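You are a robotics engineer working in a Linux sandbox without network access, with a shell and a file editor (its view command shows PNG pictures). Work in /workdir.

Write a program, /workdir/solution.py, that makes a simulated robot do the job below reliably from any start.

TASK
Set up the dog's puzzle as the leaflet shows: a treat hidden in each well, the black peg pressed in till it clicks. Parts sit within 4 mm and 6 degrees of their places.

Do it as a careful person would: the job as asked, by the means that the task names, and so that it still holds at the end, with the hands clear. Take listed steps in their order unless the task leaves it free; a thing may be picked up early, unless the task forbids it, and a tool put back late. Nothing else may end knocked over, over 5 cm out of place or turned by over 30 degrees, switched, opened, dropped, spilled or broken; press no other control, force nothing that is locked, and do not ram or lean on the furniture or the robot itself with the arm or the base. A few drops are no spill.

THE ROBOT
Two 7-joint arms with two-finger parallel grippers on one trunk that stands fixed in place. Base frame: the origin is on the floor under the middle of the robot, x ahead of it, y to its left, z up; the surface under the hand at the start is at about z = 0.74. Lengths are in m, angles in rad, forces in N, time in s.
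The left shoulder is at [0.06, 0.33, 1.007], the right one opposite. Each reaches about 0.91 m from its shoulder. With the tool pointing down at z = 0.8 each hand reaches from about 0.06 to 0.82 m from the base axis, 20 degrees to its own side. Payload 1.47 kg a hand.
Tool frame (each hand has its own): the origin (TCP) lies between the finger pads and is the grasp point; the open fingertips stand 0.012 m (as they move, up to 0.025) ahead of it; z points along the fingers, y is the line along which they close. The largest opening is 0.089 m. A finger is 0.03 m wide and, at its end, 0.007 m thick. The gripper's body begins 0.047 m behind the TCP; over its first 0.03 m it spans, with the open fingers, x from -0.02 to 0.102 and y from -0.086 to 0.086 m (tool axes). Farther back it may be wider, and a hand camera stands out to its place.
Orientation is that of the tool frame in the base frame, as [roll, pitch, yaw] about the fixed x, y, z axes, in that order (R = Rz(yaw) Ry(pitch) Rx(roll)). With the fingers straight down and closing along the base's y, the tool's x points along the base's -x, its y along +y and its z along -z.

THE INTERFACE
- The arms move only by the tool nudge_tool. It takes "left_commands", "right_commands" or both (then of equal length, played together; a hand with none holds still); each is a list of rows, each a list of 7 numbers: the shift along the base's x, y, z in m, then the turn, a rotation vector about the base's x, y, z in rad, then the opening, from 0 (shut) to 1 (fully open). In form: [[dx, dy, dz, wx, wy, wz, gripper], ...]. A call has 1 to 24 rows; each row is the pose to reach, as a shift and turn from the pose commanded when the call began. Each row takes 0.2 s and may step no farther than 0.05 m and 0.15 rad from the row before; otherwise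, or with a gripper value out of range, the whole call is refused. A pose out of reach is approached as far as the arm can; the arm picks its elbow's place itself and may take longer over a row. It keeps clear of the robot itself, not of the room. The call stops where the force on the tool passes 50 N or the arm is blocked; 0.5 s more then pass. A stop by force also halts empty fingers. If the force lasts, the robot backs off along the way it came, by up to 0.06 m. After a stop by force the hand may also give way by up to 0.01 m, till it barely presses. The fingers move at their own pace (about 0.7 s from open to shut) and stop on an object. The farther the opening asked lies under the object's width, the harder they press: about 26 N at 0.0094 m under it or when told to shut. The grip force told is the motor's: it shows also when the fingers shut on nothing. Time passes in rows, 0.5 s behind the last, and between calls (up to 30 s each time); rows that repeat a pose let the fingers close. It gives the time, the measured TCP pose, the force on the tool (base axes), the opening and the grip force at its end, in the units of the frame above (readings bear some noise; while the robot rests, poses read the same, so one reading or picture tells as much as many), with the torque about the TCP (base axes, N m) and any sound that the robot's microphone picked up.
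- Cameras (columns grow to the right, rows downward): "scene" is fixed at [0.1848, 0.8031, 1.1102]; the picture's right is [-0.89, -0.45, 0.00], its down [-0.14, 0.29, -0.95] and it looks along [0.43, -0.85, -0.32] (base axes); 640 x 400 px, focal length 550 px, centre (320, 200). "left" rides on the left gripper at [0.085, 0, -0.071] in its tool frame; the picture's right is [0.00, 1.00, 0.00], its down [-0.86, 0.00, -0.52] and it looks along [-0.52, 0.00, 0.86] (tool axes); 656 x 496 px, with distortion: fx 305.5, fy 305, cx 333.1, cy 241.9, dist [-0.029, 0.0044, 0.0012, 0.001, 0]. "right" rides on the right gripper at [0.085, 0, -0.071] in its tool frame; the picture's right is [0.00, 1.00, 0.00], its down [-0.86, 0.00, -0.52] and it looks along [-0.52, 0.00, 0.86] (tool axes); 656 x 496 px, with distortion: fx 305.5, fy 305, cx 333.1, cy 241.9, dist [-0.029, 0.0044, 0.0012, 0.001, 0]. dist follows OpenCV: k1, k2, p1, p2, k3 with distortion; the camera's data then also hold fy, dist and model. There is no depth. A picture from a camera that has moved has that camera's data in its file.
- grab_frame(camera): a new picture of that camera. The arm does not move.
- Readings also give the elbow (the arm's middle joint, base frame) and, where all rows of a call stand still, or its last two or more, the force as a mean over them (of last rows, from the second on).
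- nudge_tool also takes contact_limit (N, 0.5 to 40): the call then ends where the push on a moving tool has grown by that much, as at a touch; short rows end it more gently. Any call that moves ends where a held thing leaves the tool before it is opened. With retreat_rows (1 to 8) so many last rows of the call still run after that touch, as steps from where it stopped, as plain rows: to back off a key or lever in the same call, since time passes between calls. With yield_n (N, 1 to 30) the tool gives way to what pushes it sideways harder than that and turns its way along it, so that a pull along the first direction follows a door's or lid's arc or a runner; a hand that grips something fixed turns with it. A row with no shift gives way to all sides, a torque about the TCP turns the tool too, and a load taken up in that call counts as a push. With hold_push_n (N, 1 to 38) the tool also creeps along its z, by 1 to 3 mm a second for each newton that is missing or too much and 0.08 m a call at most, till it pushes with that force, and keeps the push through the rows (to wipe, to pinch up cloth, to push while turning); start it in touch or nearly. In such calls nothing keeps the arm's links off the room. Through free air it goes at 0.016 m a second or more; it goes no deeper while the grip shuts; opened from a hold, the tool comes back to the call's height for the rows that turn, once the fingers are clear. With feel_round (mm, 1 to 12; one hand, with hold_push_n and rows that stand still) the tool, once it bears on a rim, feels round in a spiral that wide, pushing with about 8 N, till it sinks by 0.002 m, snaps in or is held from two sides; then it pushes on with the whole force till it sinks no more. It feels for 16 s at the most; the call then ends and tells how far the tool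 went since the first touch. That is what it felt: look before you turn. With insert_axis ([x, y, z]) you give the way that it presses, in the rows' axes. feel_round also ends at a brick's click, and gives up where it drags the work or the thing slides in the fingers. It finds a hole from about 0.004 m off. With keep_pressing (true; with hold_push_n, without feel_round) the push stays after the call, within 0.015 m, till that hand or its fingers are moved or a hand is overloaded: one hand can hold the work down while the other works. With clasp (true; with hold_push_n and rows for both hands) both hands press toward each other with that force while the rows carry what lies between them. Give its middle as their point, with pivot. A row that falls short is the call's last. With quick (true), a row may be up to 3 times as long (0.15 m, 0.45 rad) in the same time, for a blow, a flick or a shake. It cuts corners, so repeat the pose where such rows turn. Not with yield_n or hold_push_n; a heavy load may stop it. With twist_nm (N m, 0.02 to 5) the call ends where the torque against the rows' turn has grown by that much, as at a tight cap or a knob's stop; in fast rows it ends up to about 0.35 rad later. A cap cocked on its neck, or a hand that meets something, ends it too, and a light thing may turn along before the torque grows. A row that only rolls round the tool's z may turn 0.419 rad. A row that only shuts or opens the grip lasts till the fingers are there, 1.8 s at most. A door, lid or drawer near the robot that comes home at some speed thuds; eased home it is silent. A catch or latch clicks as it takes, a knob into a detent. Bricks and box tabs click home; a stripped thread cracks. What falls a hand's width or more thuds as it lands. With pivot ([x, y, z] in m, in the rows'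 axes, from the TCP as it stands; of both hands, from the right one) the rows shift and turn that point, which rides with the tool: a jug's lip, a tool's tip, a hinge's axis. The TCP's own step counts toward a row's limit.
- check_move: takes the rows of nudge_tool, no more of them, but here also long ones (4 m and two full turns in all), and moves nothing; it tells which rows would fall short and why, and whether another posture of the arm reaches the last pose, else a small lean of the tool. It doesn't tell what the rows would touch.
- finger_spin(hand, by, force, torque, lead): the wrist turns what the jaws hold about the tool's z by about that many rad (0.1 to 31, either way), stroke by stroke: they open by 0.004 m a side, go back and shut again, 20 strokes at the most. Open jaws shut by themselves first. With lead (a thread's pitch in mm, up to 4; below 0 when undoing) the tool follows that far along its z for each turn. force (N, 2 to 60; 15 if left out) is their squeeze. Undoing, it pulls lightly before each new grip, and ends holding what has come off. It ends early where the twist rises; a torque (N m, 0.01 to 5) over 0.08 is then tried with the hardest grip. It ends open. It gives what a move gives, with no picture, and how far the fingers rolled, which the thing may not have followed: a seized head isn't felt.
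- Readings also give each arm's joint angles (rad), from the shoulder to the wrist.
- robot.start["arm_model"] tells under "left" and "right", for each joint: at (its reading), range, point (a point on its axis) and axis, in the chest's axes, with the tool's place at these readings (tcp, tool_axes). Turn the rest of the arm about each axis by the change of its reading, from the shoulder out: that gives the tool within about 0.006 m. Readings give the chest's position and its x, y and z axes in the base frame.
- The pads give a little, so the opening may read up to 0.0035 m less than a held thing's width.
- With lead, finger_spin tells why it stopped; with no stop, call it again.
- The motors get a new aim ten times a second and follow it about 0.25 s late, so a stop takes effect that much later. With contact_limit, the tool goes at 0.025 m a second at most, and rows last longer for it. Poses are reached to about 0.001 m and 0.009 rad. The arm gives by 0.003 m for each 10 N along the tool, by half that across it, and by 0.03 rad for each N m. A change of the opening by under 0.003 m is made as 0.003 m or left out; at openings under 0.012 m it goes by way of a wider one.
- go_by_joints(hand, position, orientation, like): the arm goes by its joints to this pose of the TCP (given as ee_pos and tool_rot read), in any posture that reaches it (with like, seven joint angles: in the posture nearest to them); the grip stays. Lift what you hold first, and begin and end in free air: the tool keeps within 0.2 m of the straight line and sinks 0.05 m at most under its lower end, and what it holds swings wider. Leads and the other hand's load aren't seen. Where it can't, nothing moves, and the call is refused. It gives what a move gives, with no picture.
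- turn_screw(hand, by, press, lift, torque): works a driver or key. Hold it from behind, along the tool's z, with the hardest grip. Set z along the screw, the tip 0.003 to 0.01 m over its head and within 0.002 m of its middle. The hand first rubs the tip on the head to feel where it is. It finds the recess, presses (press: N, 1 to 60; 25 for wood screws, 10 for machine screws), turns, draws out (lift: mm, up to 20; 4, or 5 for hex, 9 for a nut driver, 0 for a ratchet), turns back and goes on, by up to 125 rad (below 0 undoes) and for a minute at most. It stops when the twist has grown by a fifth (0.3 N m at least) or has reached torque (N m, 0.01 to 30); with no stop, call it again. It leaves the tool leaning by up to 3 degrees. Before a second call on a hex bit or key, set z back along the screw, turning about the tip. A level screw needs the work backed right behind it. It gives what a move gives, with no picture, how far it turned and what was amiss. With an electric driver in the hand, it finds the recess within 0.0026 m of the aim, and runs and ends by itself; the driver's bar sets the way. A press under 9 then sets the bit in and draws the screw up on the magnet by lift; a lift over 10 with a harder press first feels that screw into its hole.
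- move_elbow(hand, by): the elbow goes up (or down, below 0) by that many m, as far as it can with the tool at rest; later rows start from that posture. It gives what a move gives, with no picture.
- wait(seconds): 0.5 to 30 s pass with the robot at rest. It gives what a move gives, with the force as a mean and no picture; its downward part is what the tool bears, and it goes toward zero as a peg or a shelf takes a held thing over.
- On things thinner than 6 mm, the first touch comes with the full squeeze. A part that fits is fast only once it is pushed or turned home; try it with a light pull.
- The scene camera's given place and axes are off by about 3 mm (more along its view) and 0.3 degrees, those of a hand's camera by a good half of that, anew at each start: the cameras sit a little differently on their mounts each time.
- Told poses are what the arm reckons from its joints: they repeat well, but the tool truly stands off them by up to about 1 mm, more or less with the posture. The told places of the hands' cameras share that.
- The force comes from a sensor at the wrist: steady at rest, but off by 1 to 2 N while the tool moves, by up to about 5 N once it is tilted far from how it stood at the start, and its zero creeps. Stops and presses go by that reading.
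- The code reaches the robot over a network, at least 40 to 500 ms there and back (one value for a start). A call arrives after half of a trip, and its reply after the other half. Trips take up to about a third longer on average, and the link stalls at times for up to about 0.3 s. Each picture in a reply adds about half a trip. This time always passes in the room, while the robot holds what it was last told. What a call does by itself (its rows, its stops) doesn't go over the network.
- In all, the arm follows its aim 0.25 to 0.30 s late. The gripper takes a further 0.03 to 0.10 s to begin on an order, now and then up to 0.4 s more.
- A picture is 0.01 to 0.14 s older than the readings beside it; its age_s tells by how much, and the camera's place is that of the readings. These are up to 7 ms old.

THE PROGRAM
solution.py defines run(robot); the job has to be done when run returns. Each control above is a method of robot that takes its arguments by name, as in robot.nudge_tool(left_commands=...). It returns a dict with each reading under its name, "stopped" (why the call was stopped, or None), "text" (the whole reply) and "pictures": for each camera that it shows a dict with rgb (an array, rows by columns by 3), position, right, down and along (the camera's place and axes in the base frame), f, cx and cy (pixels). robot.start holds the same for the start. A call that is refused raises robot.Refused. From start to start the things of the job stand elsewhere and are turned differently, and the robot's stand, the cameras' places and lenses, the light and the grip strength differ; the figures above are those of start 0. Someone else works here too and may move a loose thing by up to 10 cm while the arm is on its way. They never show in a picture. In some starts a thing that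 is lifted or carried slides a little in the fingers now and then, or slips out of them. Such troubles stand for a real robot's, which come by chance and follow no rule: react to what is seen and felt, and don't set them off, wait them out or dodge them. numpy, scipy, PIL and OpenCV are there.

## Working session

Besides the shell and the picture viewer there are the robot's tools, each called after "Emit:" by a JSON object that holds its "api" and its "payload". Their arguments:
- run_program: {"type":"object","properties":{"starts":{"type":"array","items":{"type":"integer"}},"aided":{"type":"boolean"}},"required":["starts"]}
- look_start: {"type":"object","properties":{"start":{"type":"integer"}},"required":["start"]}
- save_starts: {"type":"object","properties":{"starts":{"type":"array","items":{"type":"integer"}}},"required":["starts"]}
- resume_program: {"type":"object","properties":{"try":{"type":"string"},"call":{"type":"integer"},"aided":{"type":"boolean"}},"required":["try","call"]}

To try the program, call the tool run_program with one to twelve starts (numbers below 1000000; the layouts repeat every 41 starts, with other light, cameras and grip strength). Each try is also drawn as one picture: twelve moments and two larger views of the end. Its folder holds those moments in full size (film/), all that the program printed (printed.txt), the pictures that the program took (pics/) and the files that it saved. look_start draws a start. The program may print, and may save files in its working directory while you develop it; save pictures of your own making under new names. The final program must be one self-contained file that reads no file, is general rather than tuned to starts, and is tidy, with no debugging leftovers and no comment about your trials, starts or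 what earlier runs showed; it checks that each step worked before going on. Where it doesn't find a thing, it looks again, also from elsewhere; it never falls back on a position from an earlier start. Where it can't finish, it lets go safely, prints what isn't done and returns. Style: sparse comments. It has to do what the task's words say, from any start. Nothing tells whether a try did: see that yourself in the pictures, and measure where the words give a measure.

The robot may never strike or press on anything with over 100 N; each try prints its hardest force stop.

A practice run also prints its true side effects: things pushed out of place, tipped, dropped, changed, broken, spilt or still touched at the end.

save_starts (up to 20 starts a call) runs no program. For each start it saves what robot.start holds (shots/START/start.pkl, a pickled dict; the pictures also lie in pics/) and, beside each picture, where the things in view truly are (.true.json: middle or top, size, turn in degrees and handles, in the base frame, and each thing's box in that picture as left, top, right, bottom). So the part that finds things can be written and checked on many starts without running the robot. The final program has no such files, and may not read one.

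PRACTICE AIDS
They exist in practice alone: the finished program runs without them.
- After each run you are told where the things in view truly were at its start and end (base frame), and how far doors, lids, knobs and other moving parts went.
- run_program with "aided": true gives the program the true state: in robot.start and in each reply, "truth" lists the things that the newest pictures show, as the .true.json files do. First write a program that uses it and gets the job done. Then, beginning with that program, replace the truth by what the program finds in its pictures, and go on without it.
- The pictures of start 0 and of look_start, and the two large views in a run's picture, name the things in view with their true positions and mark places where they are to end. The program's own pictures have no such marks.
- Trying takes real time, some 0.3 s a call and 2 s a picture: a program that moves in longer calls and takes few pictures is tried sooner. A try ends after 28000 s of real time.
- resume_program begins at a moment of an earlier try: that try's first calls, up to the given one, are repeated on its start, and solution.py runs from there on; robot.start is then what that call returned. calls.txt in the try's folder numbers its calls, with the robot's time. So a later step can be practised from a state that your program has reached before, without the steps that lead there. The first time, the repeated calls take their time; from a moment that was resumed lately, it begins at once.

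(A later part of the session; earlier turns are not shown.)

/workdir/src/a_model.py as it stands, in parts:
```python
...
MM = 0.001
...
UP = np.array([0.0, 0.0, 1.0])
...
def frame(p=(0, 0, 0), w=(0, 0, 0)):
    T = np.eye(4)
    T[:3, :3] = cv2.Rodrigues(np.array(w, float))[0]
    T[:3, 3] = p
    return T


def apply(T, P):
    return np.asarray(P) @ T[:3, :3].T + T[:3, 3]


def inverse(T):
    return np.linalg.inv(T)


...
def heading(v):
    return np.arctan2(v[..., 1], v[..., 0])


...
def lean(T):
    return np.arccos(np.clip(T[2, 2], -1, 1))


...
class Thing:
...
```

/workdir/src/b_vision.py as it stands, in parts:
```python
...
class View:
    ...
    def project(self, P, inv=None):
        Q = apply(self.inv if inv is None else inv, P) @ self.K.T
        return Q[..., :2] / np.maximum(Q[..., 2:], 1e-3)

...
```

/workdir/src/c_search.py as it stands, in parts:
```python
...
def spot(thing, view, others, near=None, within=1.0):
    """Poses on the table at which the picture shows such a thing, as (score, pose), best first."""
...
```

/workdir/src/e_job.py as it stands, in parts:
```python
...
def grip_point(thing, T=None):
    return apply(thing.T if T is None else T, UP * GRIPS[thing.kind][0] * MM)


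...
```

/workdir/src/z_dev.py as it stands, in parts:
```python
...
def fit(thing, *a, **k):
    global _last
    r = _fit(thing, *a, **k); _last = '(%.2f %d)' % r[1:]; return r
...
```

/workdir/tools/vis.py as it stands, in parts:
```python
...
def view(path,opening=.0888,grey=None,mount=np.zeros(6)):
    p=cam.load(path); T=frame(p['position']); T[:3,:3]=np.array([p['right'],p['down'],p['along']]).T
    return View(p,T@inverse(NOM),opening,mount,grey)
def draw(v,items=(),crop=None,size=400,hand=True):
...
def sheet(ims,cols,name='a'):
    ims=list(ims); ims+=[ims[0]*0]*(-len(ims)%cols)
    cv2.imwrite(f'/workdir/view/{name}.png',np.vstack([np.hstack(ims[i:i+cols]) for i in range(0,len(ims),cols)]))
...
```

```bash
cd /workdir; sed -e 's/{"[a-z]* joints allow[^}]*\]}//' runs/006_start0/printed.txt | grep -v 'TEXT \["[a-z]* joints allow[^,]*, [^,]*\]$' | cut -c1-210 | head -190
```

```text
#1 t4 l ['go:869']  [ 359.7  460.3 1000.2] F [0.0, -0.2, 0.1] op 88.8 0.1 
#2 t8 r ['go:869']  [ 359.3 -460.5  999.8] F [0.2, 0.1, -0.2] op 88.8 0.1 
#3 t10 r ['park:877'] {'hand': 'right'} [ 359.4 -460.5  999.3] F [-0.1, 0.0, 0.4] op 88.8 0.1 
#4 t12 r ['go:869']  [ 431.4 -311.2 1001.9] F [0.0, 0.0, 0.3] op 88.8 0.0 
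#5 look right ['view_of:888', 'survey:824']
#6 t16 r ['go:869']  [ 741.6 -295.5 1001.3] F [0.4, 0.2, 0.4] op 88.8 0.1 
#7 look right ['view_of:888', 'survey:824']
#8 t20 r ['go:869']  [ 359.5 -460.  1000.4] F [0.0, 0.5, 0.4] op 88.8 0.1 
#9 t24 l ['go:869']  [ 734.9  207.9 1000.9] F [0.0, 0.3, 0.1] op 88.8 0.1 
#10 look left ['view_of:888', 'survey:828']
#11 t28 l ['go:869']  [ 406.5  214.2 1001.3] F [0.1, 0.1, 0.2] op 88.8 0.1 
#12 look left ['view_of:888', 'survey:828']
#13 t32 l ['go:869']  [ 359.7  460.2 1000.1] F [0.1, 0.2, 0.2] op 88.8 0.0 
#14 t36 r ['go:869']  [ 519.  -208.1  905.1] F [0.0, 0.2, -0.1] op 88.8 0.1 
#15 t38 r ['view_of:887'] {'hand': 'right'} [ 518.6 -208.2  904.8] F [0.2, 0.5, -0.2] op 88.8 0.0 
#16 look right ['view_of:888', 'calibrate:843']
#17 t41 r ['go:869']  [ 496.5 -242.6  905.6] F [0.2, 0.2, 0.4] op 88.8 0.1 
#18 look right ['view_of:888', 'calibrate:843']
#19 t45 r ['go:869']  [ 534.  -295.2  904.6] F [0.1, -0.2, 0.5] op 88.8 0.0 
#20 look right ['view_of:888', 'calibrate:843']
#21 t48 r ['go:869']  [ 524.5 -291.5  995. ] F [0.3, 0.0, 0.4] op 88.8 0.1 
#22 look right ['view_of:888', 'find_board:795']
#23 t52 r ['go:869']  [511.6 -38.  904.1] F [0.2, 0.3, 0.1] op 88.8 0.1 
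#24 look right ['view_of:888', 'calibrate:843']
#25 t55 r ['go:869']  [501.8 -78.1 904.8] F [0.2, 0.1, 0.3] op 88.8 0.1 
#26 look right ['view_of:888', 'calibrate:843']
#27 t60 r ['go:869']  [ 553.1 -116.   904.8] F [-0.5, 0.2, 0.5] op 88.8 0.0 
#28 look right ['view_of:888', 'calibrate:843']
    track_board True (0.85 1217) board at [549.43 -71.21 762.73] yaw 93.9 lean 0.1 | err [ 0.43 -0.21 -0.27] yaw 94.0 tilt 0
    calibrate [ 2.29  0.88 -0.58 -0.18  0.1  -0.02]
#29 t64 r ['go:869']  [ 360.  -460.1  999.5] F [-0.1, 0.3, 0.3] op 88.8 0.0 
#30 t69 l ['go:869']  [564.  -25.9 903.9] F [-0.3, 0.1, -0.1] op 88.8 0.0 
#31 look left ['view_of:888', 'calibrate:843']
#32 t72 l ['go:869']  [523.5 -32.1 904.4] F [-0.1, 0.3, 0.1] op 88.8 0.1 
#33 look left ['view_of:888', 'calibrate:843']
#34 t76 l ['go:869']  [508.5 -94.4 904.8] F [-0.1, 0.3, 0.2] op 88.8 0.0 
#35 t78 l ['view_of:887'] {'hand': 'left'} [508.3 -94.4 905.3] F [-0.3, 0.3, 0.2] op 88.8 0.1 
#36 look left ['view_of:888', 'calibrate:843']
    track_board True (0.87 1225) board at [549.42 -71.   763.17] yaw 94.2 lean 0.1 | err [0.42 0.   0.17] yaw 94.0 tilt 0
    calibrate [-0.39 -0.46  4.56 -0.69 -1.21 -0.2 ]
    survey 0.00 board at [549.42 -71.   763.17] yaw 94.2 lean 0.1 | err [0.42 0.   0.17] yaw 94.0 tilt 0
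      0.00 leaflet at [910.86 -46.33 870.5 ] yaw 2.0 lean 0.0
      0.91 peg block at [ 705.82 -321.14  748.29] yaw -1.2 lean 0.0 | err [-1.18  1.86 -0.71] yaw -90.0 tilt 0
      0.61 peg at [ 559.18 -478.53  749.86] yaw -2.0 lean 82.5 | err [-0.82  3.47 -0.14] yaw -106.0 tilt 83
      0.93 green slider at [ 418.95 -399.03  756.65] yaw 81.0 lean 0.0 | err [-1.05  1.97 -0.35] yaw 81.0 tilt 0
      0.97 purple slider at [ 746.74 -175.21  756.91] yaw -4.8 lean 0.0 | err [-0.26  3.79 -0.09] yaw 176.0 tilt 0
      0.97 blue lid at [528.2  374.79 759.14] yaw -2.5 lean 0.0 | err [1.2  2.79 0.14] yaw 87.0 tilt 0
      0.85 yellow lid at [447.8  288.95 759.45] yaw -1.3 lean 0.0 | err [0.8  0.95 0.45] yaw -166.0 tilt 0
      0.96 red lid at [872.27 225.72 759.35] yaw -0.7 lean 0.0 | err [2.27 0.72 0.35] yaw 50.0 tilt 0
      0.86 treat at [667.9  189.29 748.  ] yaw 30.9 lean 0.0 | err [ 7.9   0.29 -4.  ] yaw -58.0 tilt 0
      0.83 treat at [657.51 234.69 747.89] yaw 24.6 lean 0.0 | err [ 6.51  0.69 -4.11] yaw -65.0 tilt 0
      0.82 treat at [647.76 279.77 747.93] yaw 19.3 lean 0.0 | err [ 5.76  1.77 -4.07] yaw -72.0 tilt 0
      0.87 treat at [620.81 179.66 747.89] yaw 10.2 lean 0.0 | err [ 5.81 -0.34 -4.11] yaw -79.0 tilt 0
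      0.87 treat at [611.21 224.99 747.92] yaw 4.9 lean 0.0 | err [ 5.21  0.99 -4.08] yaw -86.0 tilt 0
      0.87 treat at [601.7  270.12 747.89] yaw -0.3 lean 0.0 | err [ 4.7   2.12 -4.11] yaw -93.0 tilt 0
    plan left treat cost 1.25 [0.62 0.18 0.77 0.18 0.  ]
#37 t82 l ['take:979']  [621.3 180.5 852.2] F [-0.1, 0.1, 0.1] op 27.6 0.1 
#38 look left ['take:981', 'put:1062']
    sight True (1.00 122) treat at [614.18 180.15 747.68] yaw 11.0 lean 0.0 | err [-0.82  0.15 -4.32] yaw -79.0 tilt 0
#39 t83 l ['take:990']  [614.  180.2 787.8] F [-0.1, 0.0, 0.1] op 27.6 0.2 
#40 look left ['take:991', 'put:1062']
    sight True (0.34 83) treat at [614.51 180.05 748.95] yaw 10.9 lean 0.0 | err [-0.49  0.05 -3.05] yaw -79.0 tilt 0
#41 t85 l ['take:997']  [614.1 180.2 788.1] F [0.0, -0.1, 0.1] op 27.6 0.1 
#42 t87 l ['take:998'] {'contact_limit': 5} [614.7 179.6 773.5] F [-0.1, 0.0, 0.0] op 27.6 0.0 
#43 t88 l ['take:1001']  [614.7 179.6 773.7] F [0.0, 0.0, 0.0] op 15.2 26.6 
#44 t90 l ['take:1008']  [614.7 179.6 785.6] F [-0.1, -0.1, -0.3] op 15.2 25.8 
#45 t92 l ['take:1009']  [615.  179.3 853.1] F [0.0, 0.0, -0.2] op 15.2 26.1 
#46 look left ['set_down:1021', 'put:1062']
    in_hand (0.47 14) grip [-0.1  -0.   20.25]->[-0.1  -0.   20.25] rot [0. 0. 0.] treat at [614.97 179.14 828.35] yaw 10.9 lean 0.5 | err [-0.03  0.14 -2.65] yaw -79.0 tilt 1
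#47 t96 l ['set_down:1027']  [ 512.  -183.6  852.7] F [-0.3, 0.2, -0.3] op 15.2 25.8 
#48 look left ['aim:1033', 'set_down:1039']
    in_hand (0.47 14) grip [-0.1  -0.   20.25]->[-0.1  -0.   20.25] rot [0. 0. 0.] treat at [ 511.96 -183.78  827.95] yaw 4.5 lean 0.6 | err [-1.04  0.22 -3.05] yaw -86.0 tilt 1
    track_board True (0.83 546) board at [549.29 -70.87 763.43] yaw 94.3 lean 0.1 | err [0.29 0.13 0.43] yaw 94.0 tilt 0
#49 t98 l ['set_down:1041']  [ 513.4 -183.4  815. ] F [-0.2, 0.1, 0.1] op 15.2 26.2 
#50 look left ['aim:1033', 'set_down:1043']
    in_hand (0.53 16) grip [-0.1  -0.   20.25]->[-1.3  -0.   19.36] rot [-0.   -0.04  0.  ] treat at [ 512.05 -183.48  791.15] yaw 4.5 lean 0.2 | err [-1.95 -0.48 -1.85] yaw -86.0 tilt 0
    track_board True (0.68 370) board at [549.35 -70.84 763.22] yaw 94.2 lean 0.1 | err [0.35 0.16 0.22] yaw 94.0 tilt 0
#51 t99 l ['set_down:1044']  [ 513.6 -183.7  814.2] F [-0.2, 0.1, -0.1] op 15.2 25.9 
#52 t102 l ['set_down:1045'] {'contact_limit': 4} [ 514.  -184.   797.7] F [-0.1, -0.2, 0.0] op 15.2 25.4 
#53 t104 l ['set_down:1056']  [ 514.  -184.   797.8] F [0.0, -0.1, 0.2] op 23.1 0.1 
#54 t106 l ['set_down:1057']  [ 513.6 -183.9  818.1] F [-0.3, -0.3, -0.2] op 23.1 0.1 
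#55 t107 l ['set_down:1058']  [ 513.4 -183.8  878.6] F [-0.3, 0.0, -0.2] op 23.1 0.1 
#56 look left ['put:1063', 'fill:1073']
    track_board True (0.91 774) board at [549.52 -70.7  763.38] yaw 94.3 lean 0.0 | err [0.52 0.3  0.38] yaw 94.0 tilt 0
    plan left treat cost 1.04 [0.67 0.19 0.77 0.54 0.  ]
#57 t112 l ['take:979']  [668.3 189.3 852.4] F [-0.2, -0.3, -0.3] op 28.3 0.0 
#58 look left ['take:981', 'put:1062']
    sight True (0.70 85) treat at [659.42 188.91 747.82] yaw 31.7 lean 0.0 | err [-0.58 -0.09 -4.18] yaw -58.0 tilt 0
#59 t114 l ['take:990']  [659.2 189.  788.1] F [0.0, -0.1, -0.1] op 28.3 0.0 
#60 look left ['take:991', 'put:1062']
    sight True (0.30 72) treat at [659.78 188.97 748.93] yaw 31.9 lean 0.0 | err [-0.22 -0.03 -3.07] yaw -58.0 tilt 0
#61 t115 l ['take:997']  [660.2 189.5 788.5] F [-0.1, -0.2, -0.1] op 28.3 0.0 
#62 t117 l ['take:998'] {'contact_limit': 5} [659.6 188.9 774. ] F [0.0, -0.3, -0.2] op 28.3 0.1 
#63 t118 l ['take:1001']  [659.6 188.9 774. ] F [-0.2, -0.2, -0.2] op 13.7 26.4 
#64 t120 l ['take:1008']  [659.8 188.8 785.9] F [-0.1, 0.0, -0.4] op 13.7 25.9 
#65 t122 l ['take:1009']  [660.  188.3 852.5] F [-0.1, 0.0, -0.4] op 13.7 25.6 
#66 look left ['set_down:1021', 'put:1062']
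    in_hand (0.46 12) grip [ 0.14  0.   20.57]->[ 0.14  0.   20.57] rot [0. 0. 0.] treat at [660.17 188.37 827.43] yaw 31.9 lean 0.0 | err [ 0.17 -0.63 -3.57] yaw -58.0 tilt 0
#67 t126 l ['set_down:1027']  [ 508.3 -133.6  853.3] F [-0.2, 0.1, -0.3] op 13.7 25.8 
#68 look left ['aim:1033', 'set_down:1039']
    in_hand (0.56 15) grip [ 0.14  0.   20.57]->[ 0.36  0.   20.89] rot [ 0.    0.01 -0.  ] treat at [ 508.6  -133.53  827.91] yaw 4.5 lean 0.3 | err [-0.4  -0.53 -1.09] yaw -86.0 tilt 0
    track_board True (0.86 742) board at [549.82 -70.87 763.32] yaw 94.2 lean 0.1 | err [0.82 0.13 0.32] yaw 94.0 tilt 0
#69 t128 l ['set_down:1041']  [ 509.3 -132.6  815.5] F [-0.1, 0.0, -0.4] op 13.7 25.4 
#70 look left ['aim:1033', 'set_down:1043']
    in_hand (1.00 25) grip [ 0.36  0.   20.89]->[-0.3  -0.   20.76] rot [-0.   -0.03  0.  ] treat at [ 508.99 -132.6   790.24] yaw 4.1 lean 0.2 | err [-1.01  0.4  -0.76] yaw -86.0 tilt 0
    track_board True (0.69 485) board at [549.56 -70.96 763.41] yaw 94.2 lean 0.2 | err [0.56 0.04 0.41] yaw 94.0 tilt 0
#71 t129 l ['set_down:1044']  [ 509.2 -132.7  815.7] F [-0.1, 0.0, -0.3] op 13.7 25.9 
#72 t132 l ['set_down:1045'] {'contact_limit': 4} [ 509.4 -133.   799. ] F [0.2, -0.2, -0.2] op 13.7 26.1 
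#73 t134 l ['set_down:1056']  [ 509.4 -133.1  799.2] F [0.1, -0.1, -0.2] op 22.4 0.1 
#74 t136 l ['set_down:1057']  [ 509.4 -133.1  819.7] F [-0.1, -0.1, -0.2] op 22.4 0.1 
#75 t137 l ['set_down:1058']  [ 509.5 -132.9  880.2] F [0.0, 0.0, -0.3] op 22.4 0.0 
#76 look left ['put:1063', 'fill:1073']
    track_board True (0.94 948) board at [549.57 -70.91 763.15] yaw 94.2 lean 0.2 | err [0.57 0.09 0.15] yaw 94.0 tilt 0
    plan left treat cost 1.08 [0.61 0.22 0.77 0.09 0.  ]
#77 t142 l ['take:979']  [611.1 225.  853. ] F [-0.1, -0.3, -0.1] op 27.6 0.0 
#78 look left ['take:981', 'put:1062']
    sight True (0.52 64) treat at [604.93 224.55 747.77] yaw 3.5 lean 0.0 | err [-1.07  0.55 -4.23] yaw -86.0 tilt 0
#79 t143 l ['take:990']  [605.3 224.2 788. ] F [-0.2, 0.3, -0.5] op 27.6 0.0 
#80 look left ['take:991', 'put:1062']
    sight True (0.35 85) treat at [604.92 224.35 748.89] yaw 3.7 lean 0.0 | err [-1.08  0.35 -3.11] yaw -86.0 tilt 0
#81 t145 l ['take:997']  [605.4 224.2 788.3] F [-0.1, 0.2, -0.2] op 27.6 0.0 
#82 t147 l ['take:998'] {'contact_limit': 5} [605.  224.3 773.8] F [0.0, -0.1, -0.1] op 27.6 0.0 
#83 t148 l ['take:1001']  [604.9 224.4 773.7] F [0.1, 0.0, -0.1] op 13.3 25.6 
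#84 t150 l ['take:1008']  [605.  224.3 785.8] F [-0.1, -0.2, -0.1] op 13.3 25.7 
#85 t152 l ['take:1009']  [604.8 224.1 852.6] F [0.1, -0.1, -0.1] op 13.3 25.4 
#86 look left ['set_down:1021', 'put:1062']
    in_hand (0.46 11) grip [-0.02  0.   20.31]->[-0.02  0.   20.31] rot [0. 0. 0.] treat at [604.82 224.07 827.79] yaw 3.7 lean 0.0 | err [-1.18  0.07 -3.21] yaw -86.0 tilt 0
#87 t155 l ['set_down:1027']  [504.4 -82.3 852.5] F [0.0, -0.2, -0.3] op 13.3 25.9 
#88 look left ['aim:1033', 'set_down:1039']
    in_hand (0.56 14) grip [-0.02  0.   20.31]->[ 0.39 -0.   20.8 ] rot [ 0.    0.01 -0.  ] treat at [504.78 -82.28 827.2 ] yaw 4.1 lean 0.1 | err [-1.22  0.72 -1.8 ] yaw -86.0 tilt 0
    track_board True (0.86 852) board at [549.69 -71.   763.19] yaw 94.3 lean 0.2 | err [ 0.69 -0.    0.19] yaw 94.0 tilt 0
#89 t157 l ['set_down:1041']  [505.4 -82.5 815. ] F [0.0, 0.1, -0.1] op 13.3 26.0 
#90 look left ['aim:1033', 'set_down:1043']
    in_hand (1.00 24) grip [ 0.39 -0.   20.8 ]->[ 0.08 -0.   20.79] rot [ 0.   -0.01 -0.  ] treat at [505.47 -82.5  789.71] yaw 4.3 lean 0.1 | err [-1.53 -0.5  -1.29] yaw -86.0 tilt 0
    track_board True (0.69 493) board at [549.98 -71.07 763.48] yaw 94.3 lean 0.3 | err [ 0.98 -0.07  0.48] yaw 94.0 tilt 0
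#91 t159 l ['set_down:1044']  [505.5 -82.6 815.3] F [0.1, 0.0, -0.1] op 13.3 26.0 
#92 t162 l ['set_down:1045'] {'contact_limit': 4} [505.5 -82.7 799.4] F [0.0, -0.2, -0.1] op 13.3 25.7 
#93 t164 l ['set_down:1056']  [505.5 -82.8 799.5] F [0.1, -0.1, -0.2] op 23.1 0.1 
#94 t166 l ['set_down:1057']  [505.4 -82.6 819.5] F [0.1, 0.0, -0.2] op 23.1 0.1 
#95 t167 l ['set_down:1058']  [505.5 -82.4 880.4] F [0.0, -0.1, -0.1] op 23.1 0.0 
#96 look left ['put:1063', 'fill:1073']
    track_board True (0.92 1024) board at [549.91 -70.98 763.02] yaw 94.3 lean 0.2 | err [0.91 0.02 0.02] yaw 94.0 tilt 0
#97 t173 l ['go:869']  [ 360.4  460.2 1000. ] F [0.0, -0.1, -0.2] op 88.8 0.0 
    plan right green slider cost 0.99 [ 0.42 -0.4   0.78  1.57  0.  ]
#98 t175 r ['take:979']  [ 418.9 -398.6  862.5] F [0.0, 0.4, -0.2] op 42.0 0.0 
#99 look right ['take:981', 'put:1062']
    sight True (0.44 120) green slider at [ 420.89 -401.8   755.97] yaw 80.6 lean 0.0 | err [ 0.89 -0.8  -1.03] yaw 81.0 tilt 0
#100 t177 r ['take:990']  [ 421.  -401.3  804.1] F [0.1, 0.5, -0.3] op 42.0 0.1 
#101 look right ['take:991', 'put:1062']
    sight True (0.32 176) green slider at [ 420.77 -401.87  756.24] yaw 80.6 lean 0.0 | err [ 0.77 -0.87 -0.76] yaw 81.0 tilt 0
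#102 t179 r ['take:997']  [ 420.9 -401.4  804.2] F [0.1, 0.6, -0.4] op 42.0 0.1 
#103 t181 r ['take:998'] {'contact_limit': 5} [ 420.6 -401.7  781.5] F [0.2, 0.8, -0.3] op 42.0 0.0 
#104 t183 r ['take:1001']  [ 420.8 -401.7  781.7] F [0.1, 0.8, 0.1] op 20.4 26.2 
#105 t185 r ['take:1008']  [ 420.8 -402.6  793.8] F [0.1, 0.8, -0.6] op 20.4 26.1 
#106 t186 r ['take:1009']  [ 420.8 -402.3  863. ] F [0.0, 0.3, -0.7] op 20.4 26.2 
#107 look right ['set_down:1021', 'put:1062']
    in_hand (1.00 188) grip [-0.17  0.   14.46]->[-0.21  0.63 14.43] rot [-0.1  -0.05  0.14] green slider at [ 421.48 -402.52  837.57] yaw 80.4 lean 0.2 | err [ 0.48 -0.52 -0.43] yaw 81.0 tilt 1
#108 t191 r ['set_down:1027']  [496.8  30.8 861.9] F [0.0, 0.6, -0.5] op 20.4 26.0 
#109 look right ['aim:1033', 'set_down:1039']
    in_hand (0.91 169) grip [-0.21  0.63 14.43]->[ 0.04  1.53 12.29] rot [-0.2  -0.1   1.03] green slider at [498.56  31.2  838.63] yaw 93.2 lean 0.9 | err [1.56 0.2  0.63] yaw 94.0 tilt 4
    track_board True (0.97 665) board at [549.49 -71.47 763.13] yaw 94.0 lean 0.1 | err [ 0.49 -0.47  0.13] yaw 94.0 tilt 0
#110 t193 r ['set_down:1041']  [495.7  29.2 825.2] F [0.0, 0.4, -0.5] op 20.4 25.9 
#111 look right ['aim:1033', 'set_down:1043']
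    in_hand (0.88 163) grip [ 0.04  1.53 12.29]->[ 0.63  1.78 11.84] rot [-0.11 -0.14  0.14] green slider at [497.32  30.28 802.36] yaw 93.6 lean 0.4 | err [1.32 0.28 1.36] yaw 95.0 tilt 4
    track_board True (0.98 537) board at [549.46 -71.66 763.17] yaw 94.0 lean 0.1 | err [ 0.46 -0.66  0.17] yaw 94.0 tilt 0
#112 t194 r ['set_down:1044']  [495.8  29.3 825.4] F [-0.1, 0.5, -0.4] op 20.4 26.3 
#113 t197 r ['set_down:1045'] {'contact_limit': 4} [495.5  29.2 815.1] F [-0.1, 0.5, 0.1] op 20.4 25.9 {'stopped': "stopped in row 10 (right hand): the force on the tool changed by as much as was asked; the com
    TEXT ["right joints allow a turn about the tool's z of: [4.712, -2.443]", "stopped in row 10 (right hand): the force on the tool changed by as much as was asked; the commanded pose now lies on the row's lin
#114 t198 r ['set_down:1048']  [495.3  29.3 825. ] F [0.1, 0.6, -0.4] op 20.4 25.3 
#115 look right ['aim:1033', 'set_down:1043']
    in_hand (0.89 164) grip [ 0.63  1.78 11.84]->[ 0.46  1.78 12.06] rot [-0.07 -0.36 -0.09] green slider at [496.99  30.16 801.94] yaw 94.1 lean 0.7 | err [0.99 0.16 0.94] yaw 95.0 tilt 4
    track_board True (0.99 548) board at [549.43 -71.64 763.13] yaw 93.9 lean 0.1 | err [ 0.43 -0.64  0.13] yaw 94.0 tilt 0
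#116 t200 r ['set_down:1044']  [495.3  29.1 824.8] F [0.0, 0.5, -0.5] op 20.4 26.7 
#117 t203 r ['set_down:1045'] {'contact_limit': 4} [495.3  29.1 814.9] F [-0.3, 1.0, 0.6] op 20.4 26.1 {'stopped': "stopped in row 9 (right hand): the force on the tool changed by as much as was asked; the comm
    TEXT ["right joints allow a turn about the tool's z of: [4.712, -2.443]", "stopped in row 9 (right hand): the force on the tool changed by as much as was asked; the commanded pose now lies on the row's line
#118 t204 r ['set_down:1048']  [496.2  28.9 825.3] F [0.2, 0.7, -0.5] op 20.4 26.2 
#119 look right ['aim:1033', 'set_down:1043']
    in_hand (0.89 165) grip [ 0.46  1.78 12.06]->[ 0.75  1.59 12.36] rot [-0.07 -0.33  0.06] green slider at [497.56  30.13 801.95] yaw 94.0 lean 0.5 | err [1.56 0.13 0.95] yaw 95.0 tilt 4
    track_board True (0.98 540) board at [549.48 -71.42 763.03] yaw 94.0 lean 0.1 | err [ 0.48 -0.42  0.03] yaw 94.0 tilt 0
#120 t206 r ['set_down:1044']  [496.1  28.9 825.1] F [0.2, 0.7, -0.5] op 20.4 25.9 
#121 t209 r ['set_down:1045'] {'contact_limit': 4} [495.3  28.6 815.2] F [-0.2, 0.9, 0.5] op 20.4 25.6 {'stopped': "stopped in row 10 (right hand): the force on the tool changed by as much as was asked; the com
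    TEXT ["right joints allow a turn about the tool's z of: [4.712, -2.443]", "stopped in row 10 (right hand): the force on the tool changed by as much as was asked; the commanded pose now lies on the row's lin
#122 t210 r ['set_down:1048']  [496.   28.9 825.2] F [0.0, 0.9, -0.4] op 20.4 25.5 
#123 look right ['aim:1033', 'set_down:1043']
    in_hand (0.92 169) grip [ 0.75  1.59 12.36]->[ 0.23  1.74 12.26] rot [-0.1  -0.42  0.15] green slider at [497.78  29.86 801.95] yaw 93.9 lean 1.0 | err [ 1.78 -0.14  0.95] yaw 95.0 tilt 4
    track_board True (1.00 541) board at [549.57 -71.75 763.16] yaw 93.9 lean 0.1 | err [ 0.57 -0.75  0.16] yaw 94.0 tilt 0
#124 t212 r ['set_down:1044']  [496.   28.9 825. ] F [-0.1, 0.9, -0.4] op 20.4 25.9 
#125 t214 r ['set_down:1045'] {'contact_limit': 4} [495.7  29.1 815. ] F [-0.4, 0.8, 0.3] op 20.4 25.9 {'stopped': "stopped in row 10 (right hand): the force on the tool changed by as much as was asked; the com
    TEXT ["right joints allow a turn about the tool's z of: [4.712, -2.443]", "stopped in row 10 (right hand): the force on the tool changed by as much as was asked; the commanded pose now lies on the row's lin
#126 t216 r ['set_down:1048']  [495.9  28.9 825.4] F [0.0, 0.9, -0.1] op 20.4 25.3 
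```

```bash
cd /workdir; ls runs/006_start0/pics | grep png | tr '\n' ' '; cat > tools/show.py <<'EOF'
import sys,glob,cv2,numpy as np
run=glob.glob('/workdir/runs/%s_*'%sys.argv[1])[0]; cols=int(sys.argv[2]); sc=float(sys.argv[3])
ims=[]
for a in sys.argv[4:]:
    f=glob.glob(run+'/pics/%03d_*.png'%int(a))[0]; im=cv2.imread(f)
    if sc>1: h,w=int(248/sc),int(328/sc); im=im[290-h:290+h,333-w:333+w] if sc>1.25 else im; im=cv2.resize(im,(656,496),interpolation=cv2.INTER_CUBIC)
    else: im=cv2.resize(im,(int(656*sc),int(496*sc)),interpolation=cv2.INTER_AREA)
    cv2.putText(im,f.split('/')[-1][:-4],(5,18),0,.6,(255,255,255),2); ims.append(im)
ims+=[ims[0]*0]*(-len(ims)%cols)
cv2.imwrite('/workdir/view/a.png',np.vstack([np.hstack(ims[i:i+cols]) for i in range(0,len(ims),cols)]))
EOF
```

```text
000_left.png 000_right.png 000_scene.png 006_right.png 009_right.png 013_left.png 015_left.png 021_right.png 023_right.png 026_right.png 028_right.png 031_right.png 033_right.png 036_right.png 040_left.png 042_left.png 046_left.png 049_left.png 051_left.png 058_left.png 061_left.png 064_left.png 071_left.png 074_left.png 076_left.png 083_left.png 086_left.png 088_left.png 095_left.png 098_left.png 100_left.png 107_left.png 109_left.png 111_left.png 118_left.png 122_right.png 125_right.png 131_right.png 134_right.png 136_right.png 141_right.png 145_right.png 150_right.png 
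```

```bash
cd /workdir; python tools/show.py 006 3 1.6 58 61 64 125 131 134 136 141 150
```

```text
(no output)
```

View /workdir/view/a.png

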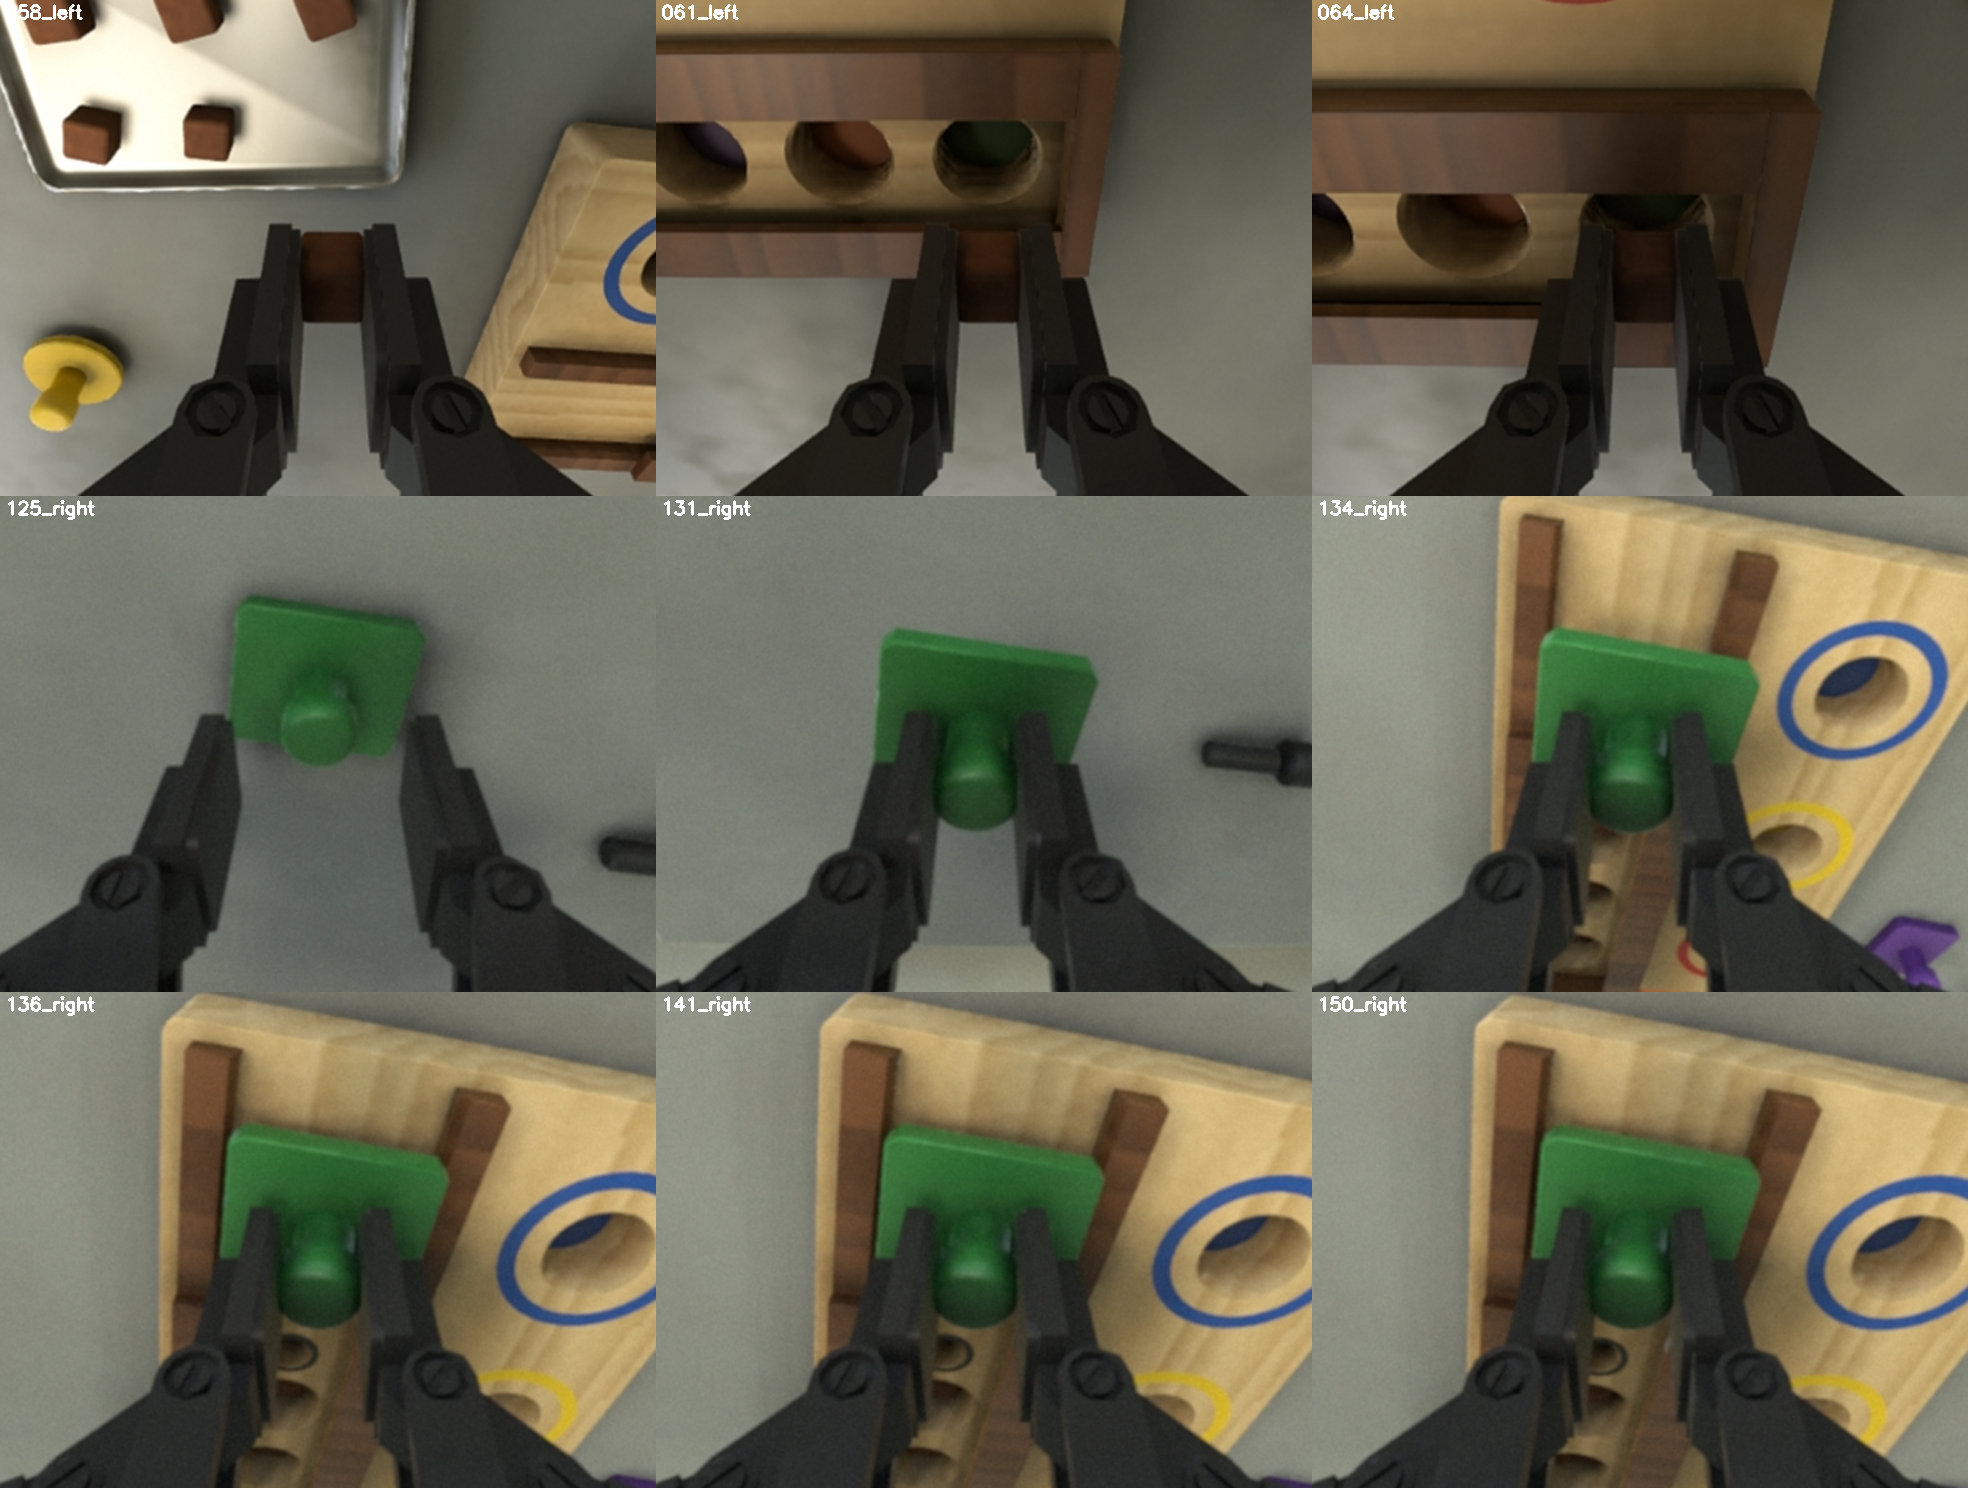

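```bash
cd /workdir; cat > /tmp/t1.py <<'EOF'
import sys; sys.path.insert(0,'/workdir/tools')
from vis import *
R='/workdir/runs/006_start0/pics/'
g=view(R+'006_right').grey
mount=np.array([2.29,0.88,-0.58,-0.18,0.1,-0.02])*MM
th=Thing('g','slider','green')
v=view(R+'131_right',.0204,g,mount)
held=inverse(v.tool)@frame((.4215,-.4025,.8376-.017),UP*np.radians(80.5))
ims=[]
for n in (131,134,136,141,145,150):
    v=view(R+'%d_right'%n,.0204,g,mount)
    about=grip_point(th,held)
    T,sh,c=fit(th,v.tool@held,[v],(.003,.002,.003,.1,.1,.1),(12,8,5,3,3,2,2),(),v.tool[:3,:3])
    h=inverse(v.tool)@T
    print(n,sh,c,grip_point(th,h)*1e3,np.degrees(Rotation.from_matrix(h[:3,:3]@held[:3,:3].T).as_rotvec()),np.degrees(lean(T)),apply(T,th.middle)*1e3,np.degrees(heading(T[:3,0])))
    ims.append(draw(v,[(th,T)],(v.project(apply(T,th.middle)),90),600))
sheet(ims,3)
EOF
python /tmp/t1.py; cat runs/006_start0/pics/131_right.json
```

```text
{"position": [0.4211, -0.3166, 0.9329], "right": [1.0, 0.0014, 0.0014], "down": [0.0005, -0.8554, 0.5181], "along": [0.0019, -0.5181, -0.8554], "f": 305.5, "cx": 333.1, "cy": 241.9, "fy": 305.0, "dist": [-0.029, 0.0044, 0.0012, 0.001, 0], "model": "radial", "age_s": 0.026}Traceback (most recent call last):
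  File "/tmp/t1.py", line 2, in <module>
    from vis import *
  File "/workdir/tools/vis.py", line 4, in <module>
    for f in sorted(glob.glob('/workdir/src/[a-y]_*.py')): exec(compile(open(f).read(),f,'exec'))
                                                                ~~~~~~~^^^^^^^^^^^^^^^^^^^^^^^^^
  File "/workdir/src/f_hands.py", line 4
    def sight(self, thing, views, spread=FLAT):
IndentationError: unexpected indent
```

View /workdir/view/a.png

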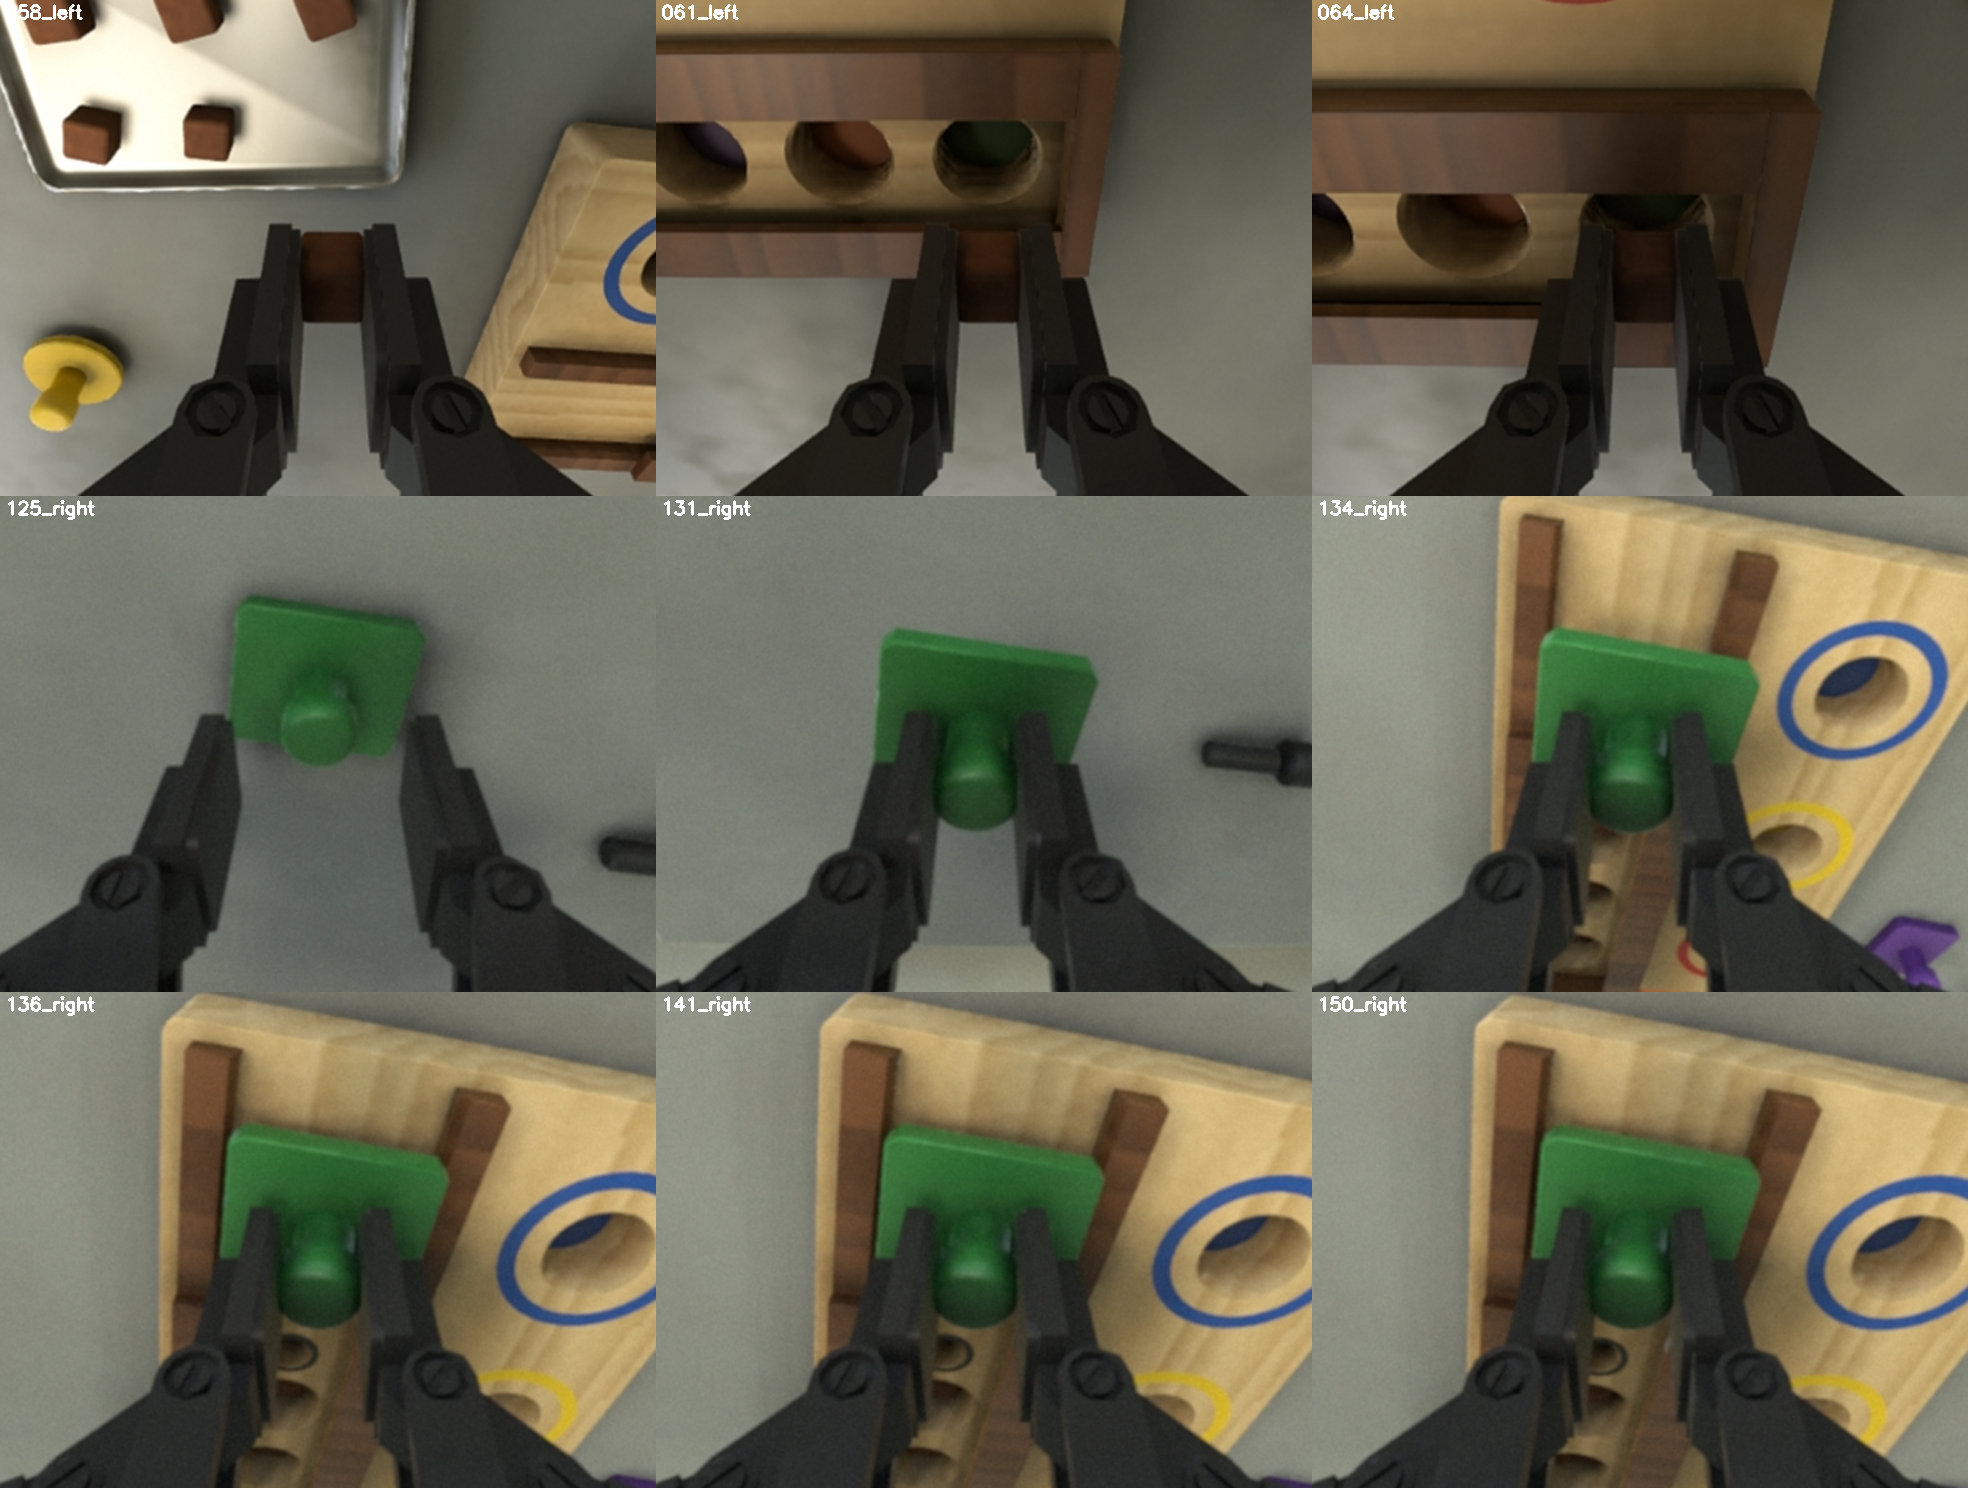

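```bash
cd /workdir; sed -i "s#^for f in sorted(glob.*#exec(compile(''.join(open(f).read() for f in sorted(glob.glob('/workdir/src/[a-y]_*.py'))),'/workdir/solution.py','exec'))#" tools/vis.py; python /tmp/t1.py
```

```text
131 1.0 186 [-1.18 -0.02 14.3 ] [-0.6   0.1  -0.02] 0.6084090092605985 [ 421.43 -402.57  837.51] 80.52569378558164
134 1.0 184 [-0.62 -0.26 12.99] [-3.61 -0.34 -0.06] 4.098652085182785 [497.93  30.92 838.15] 94.41793405342226
136 0.9180327868852459 168 [-0.4  -0.54 12.37] [-4.23  0.38 -0.08] 4.1888593691402045 [496.54  29.86 801.81] 94.93146464221734
141 0.9230769230769231 168 [-0.23 -0.54 12.27] [-4.06 -0.7  -0.08] 4.040231429674934 [496.2   29.89 801.61] 95.38465038941354
145 0.9281767955801105 168 [-0.28 -0.54 12.32] [-4.24 -1.15  0.06] 4.022425339699868 [496.74  29.84 801.58] 95.22702644459481
150 0.9337016574585635 169 [-0.1  -0.64 12.27] [-4.6  -2.03 -0.  ] 4.8355022346427665 [496.93  29.64 801.62] 95.26926711064816
```

```bash
cd /workdir; cat > /tmp/t2.py <<'EOF'
import sys; sys.path.insert(0,'/workdir/tools')
from vis import *
g=view('/workdir/runs/006_start0/pics/006_right').grey
mount=np.array([2.29,0.88,-0.58,-0.18,0.1,-0.02])*MM
th=Thing('g','slider','green')
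v=view('/workdir/runs/005_start0/pics/005_right',.0888,g,mount)
T,sh,c=fit(th,frame((.4205,-.4015,.74),UP*np.radians(80.5)),[v],(.003,.003,.003,.01,.01,.1),(12,8,5,3,3,2,2))
ims=[draw(v,it,(v.project(apply(T,UP*.022)),55),650) for it in ([],[(th,T)])]
th=Thing('p','peg','black')
v=view('/workdir/runs/005_start0/pics/025_right',.0888,g,mount)
s=spot(th,v,[]); print(s)
ims+=[draw(v,[(th,s[0][1])],(v.project(apply(s[0][1],UP*.026)),70),650)]
g=view('/workdir/runs/006_start0/pics/013_left').grey
mount=np.array([-0.39,-0.46,4.56,-0.69,-1.21,-0.2])*MM
th=Thing('g','lid','yellow')
v=view('/workdir/runs/004_start0/pics/003_left',.0888,g,mount)
T,sh,c=fit(th,frame((.447,.288,.74)),[v],(.003,.003,.003,.01,.01,.1),(12,8,5,3,3,2,2))
ims+=[draw(v,it,(v.project(apply(T,UP*.022)),55),650) for it in ([],[(th,T)])]
v=view('/workdir/runs/005_start0/pics/025_right',.0888,view('/workdir/runs/006_start0/pics/006_right').grey,np.array([2.29,0.88,-0.58,-0.18,0.1,-0.02])*MM)
ims+=[draw(v,[],(v.project(apply(s[0][1],UP*.026)),70),650)]
sheet(ims,3)
EOF
python /tmp/t2.py
```

```text
[(np.float64(0.5357520257812315), array([[ 0.13,  0.05,  0.99,  0.53],
       [-0.01,  1.  , -0.05, -0.48],
       [-0.99,  0.  ,  0.13,  0.75],
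       [ 0.  ,  0.  ,  0.  ,  1.  ]]))]
```

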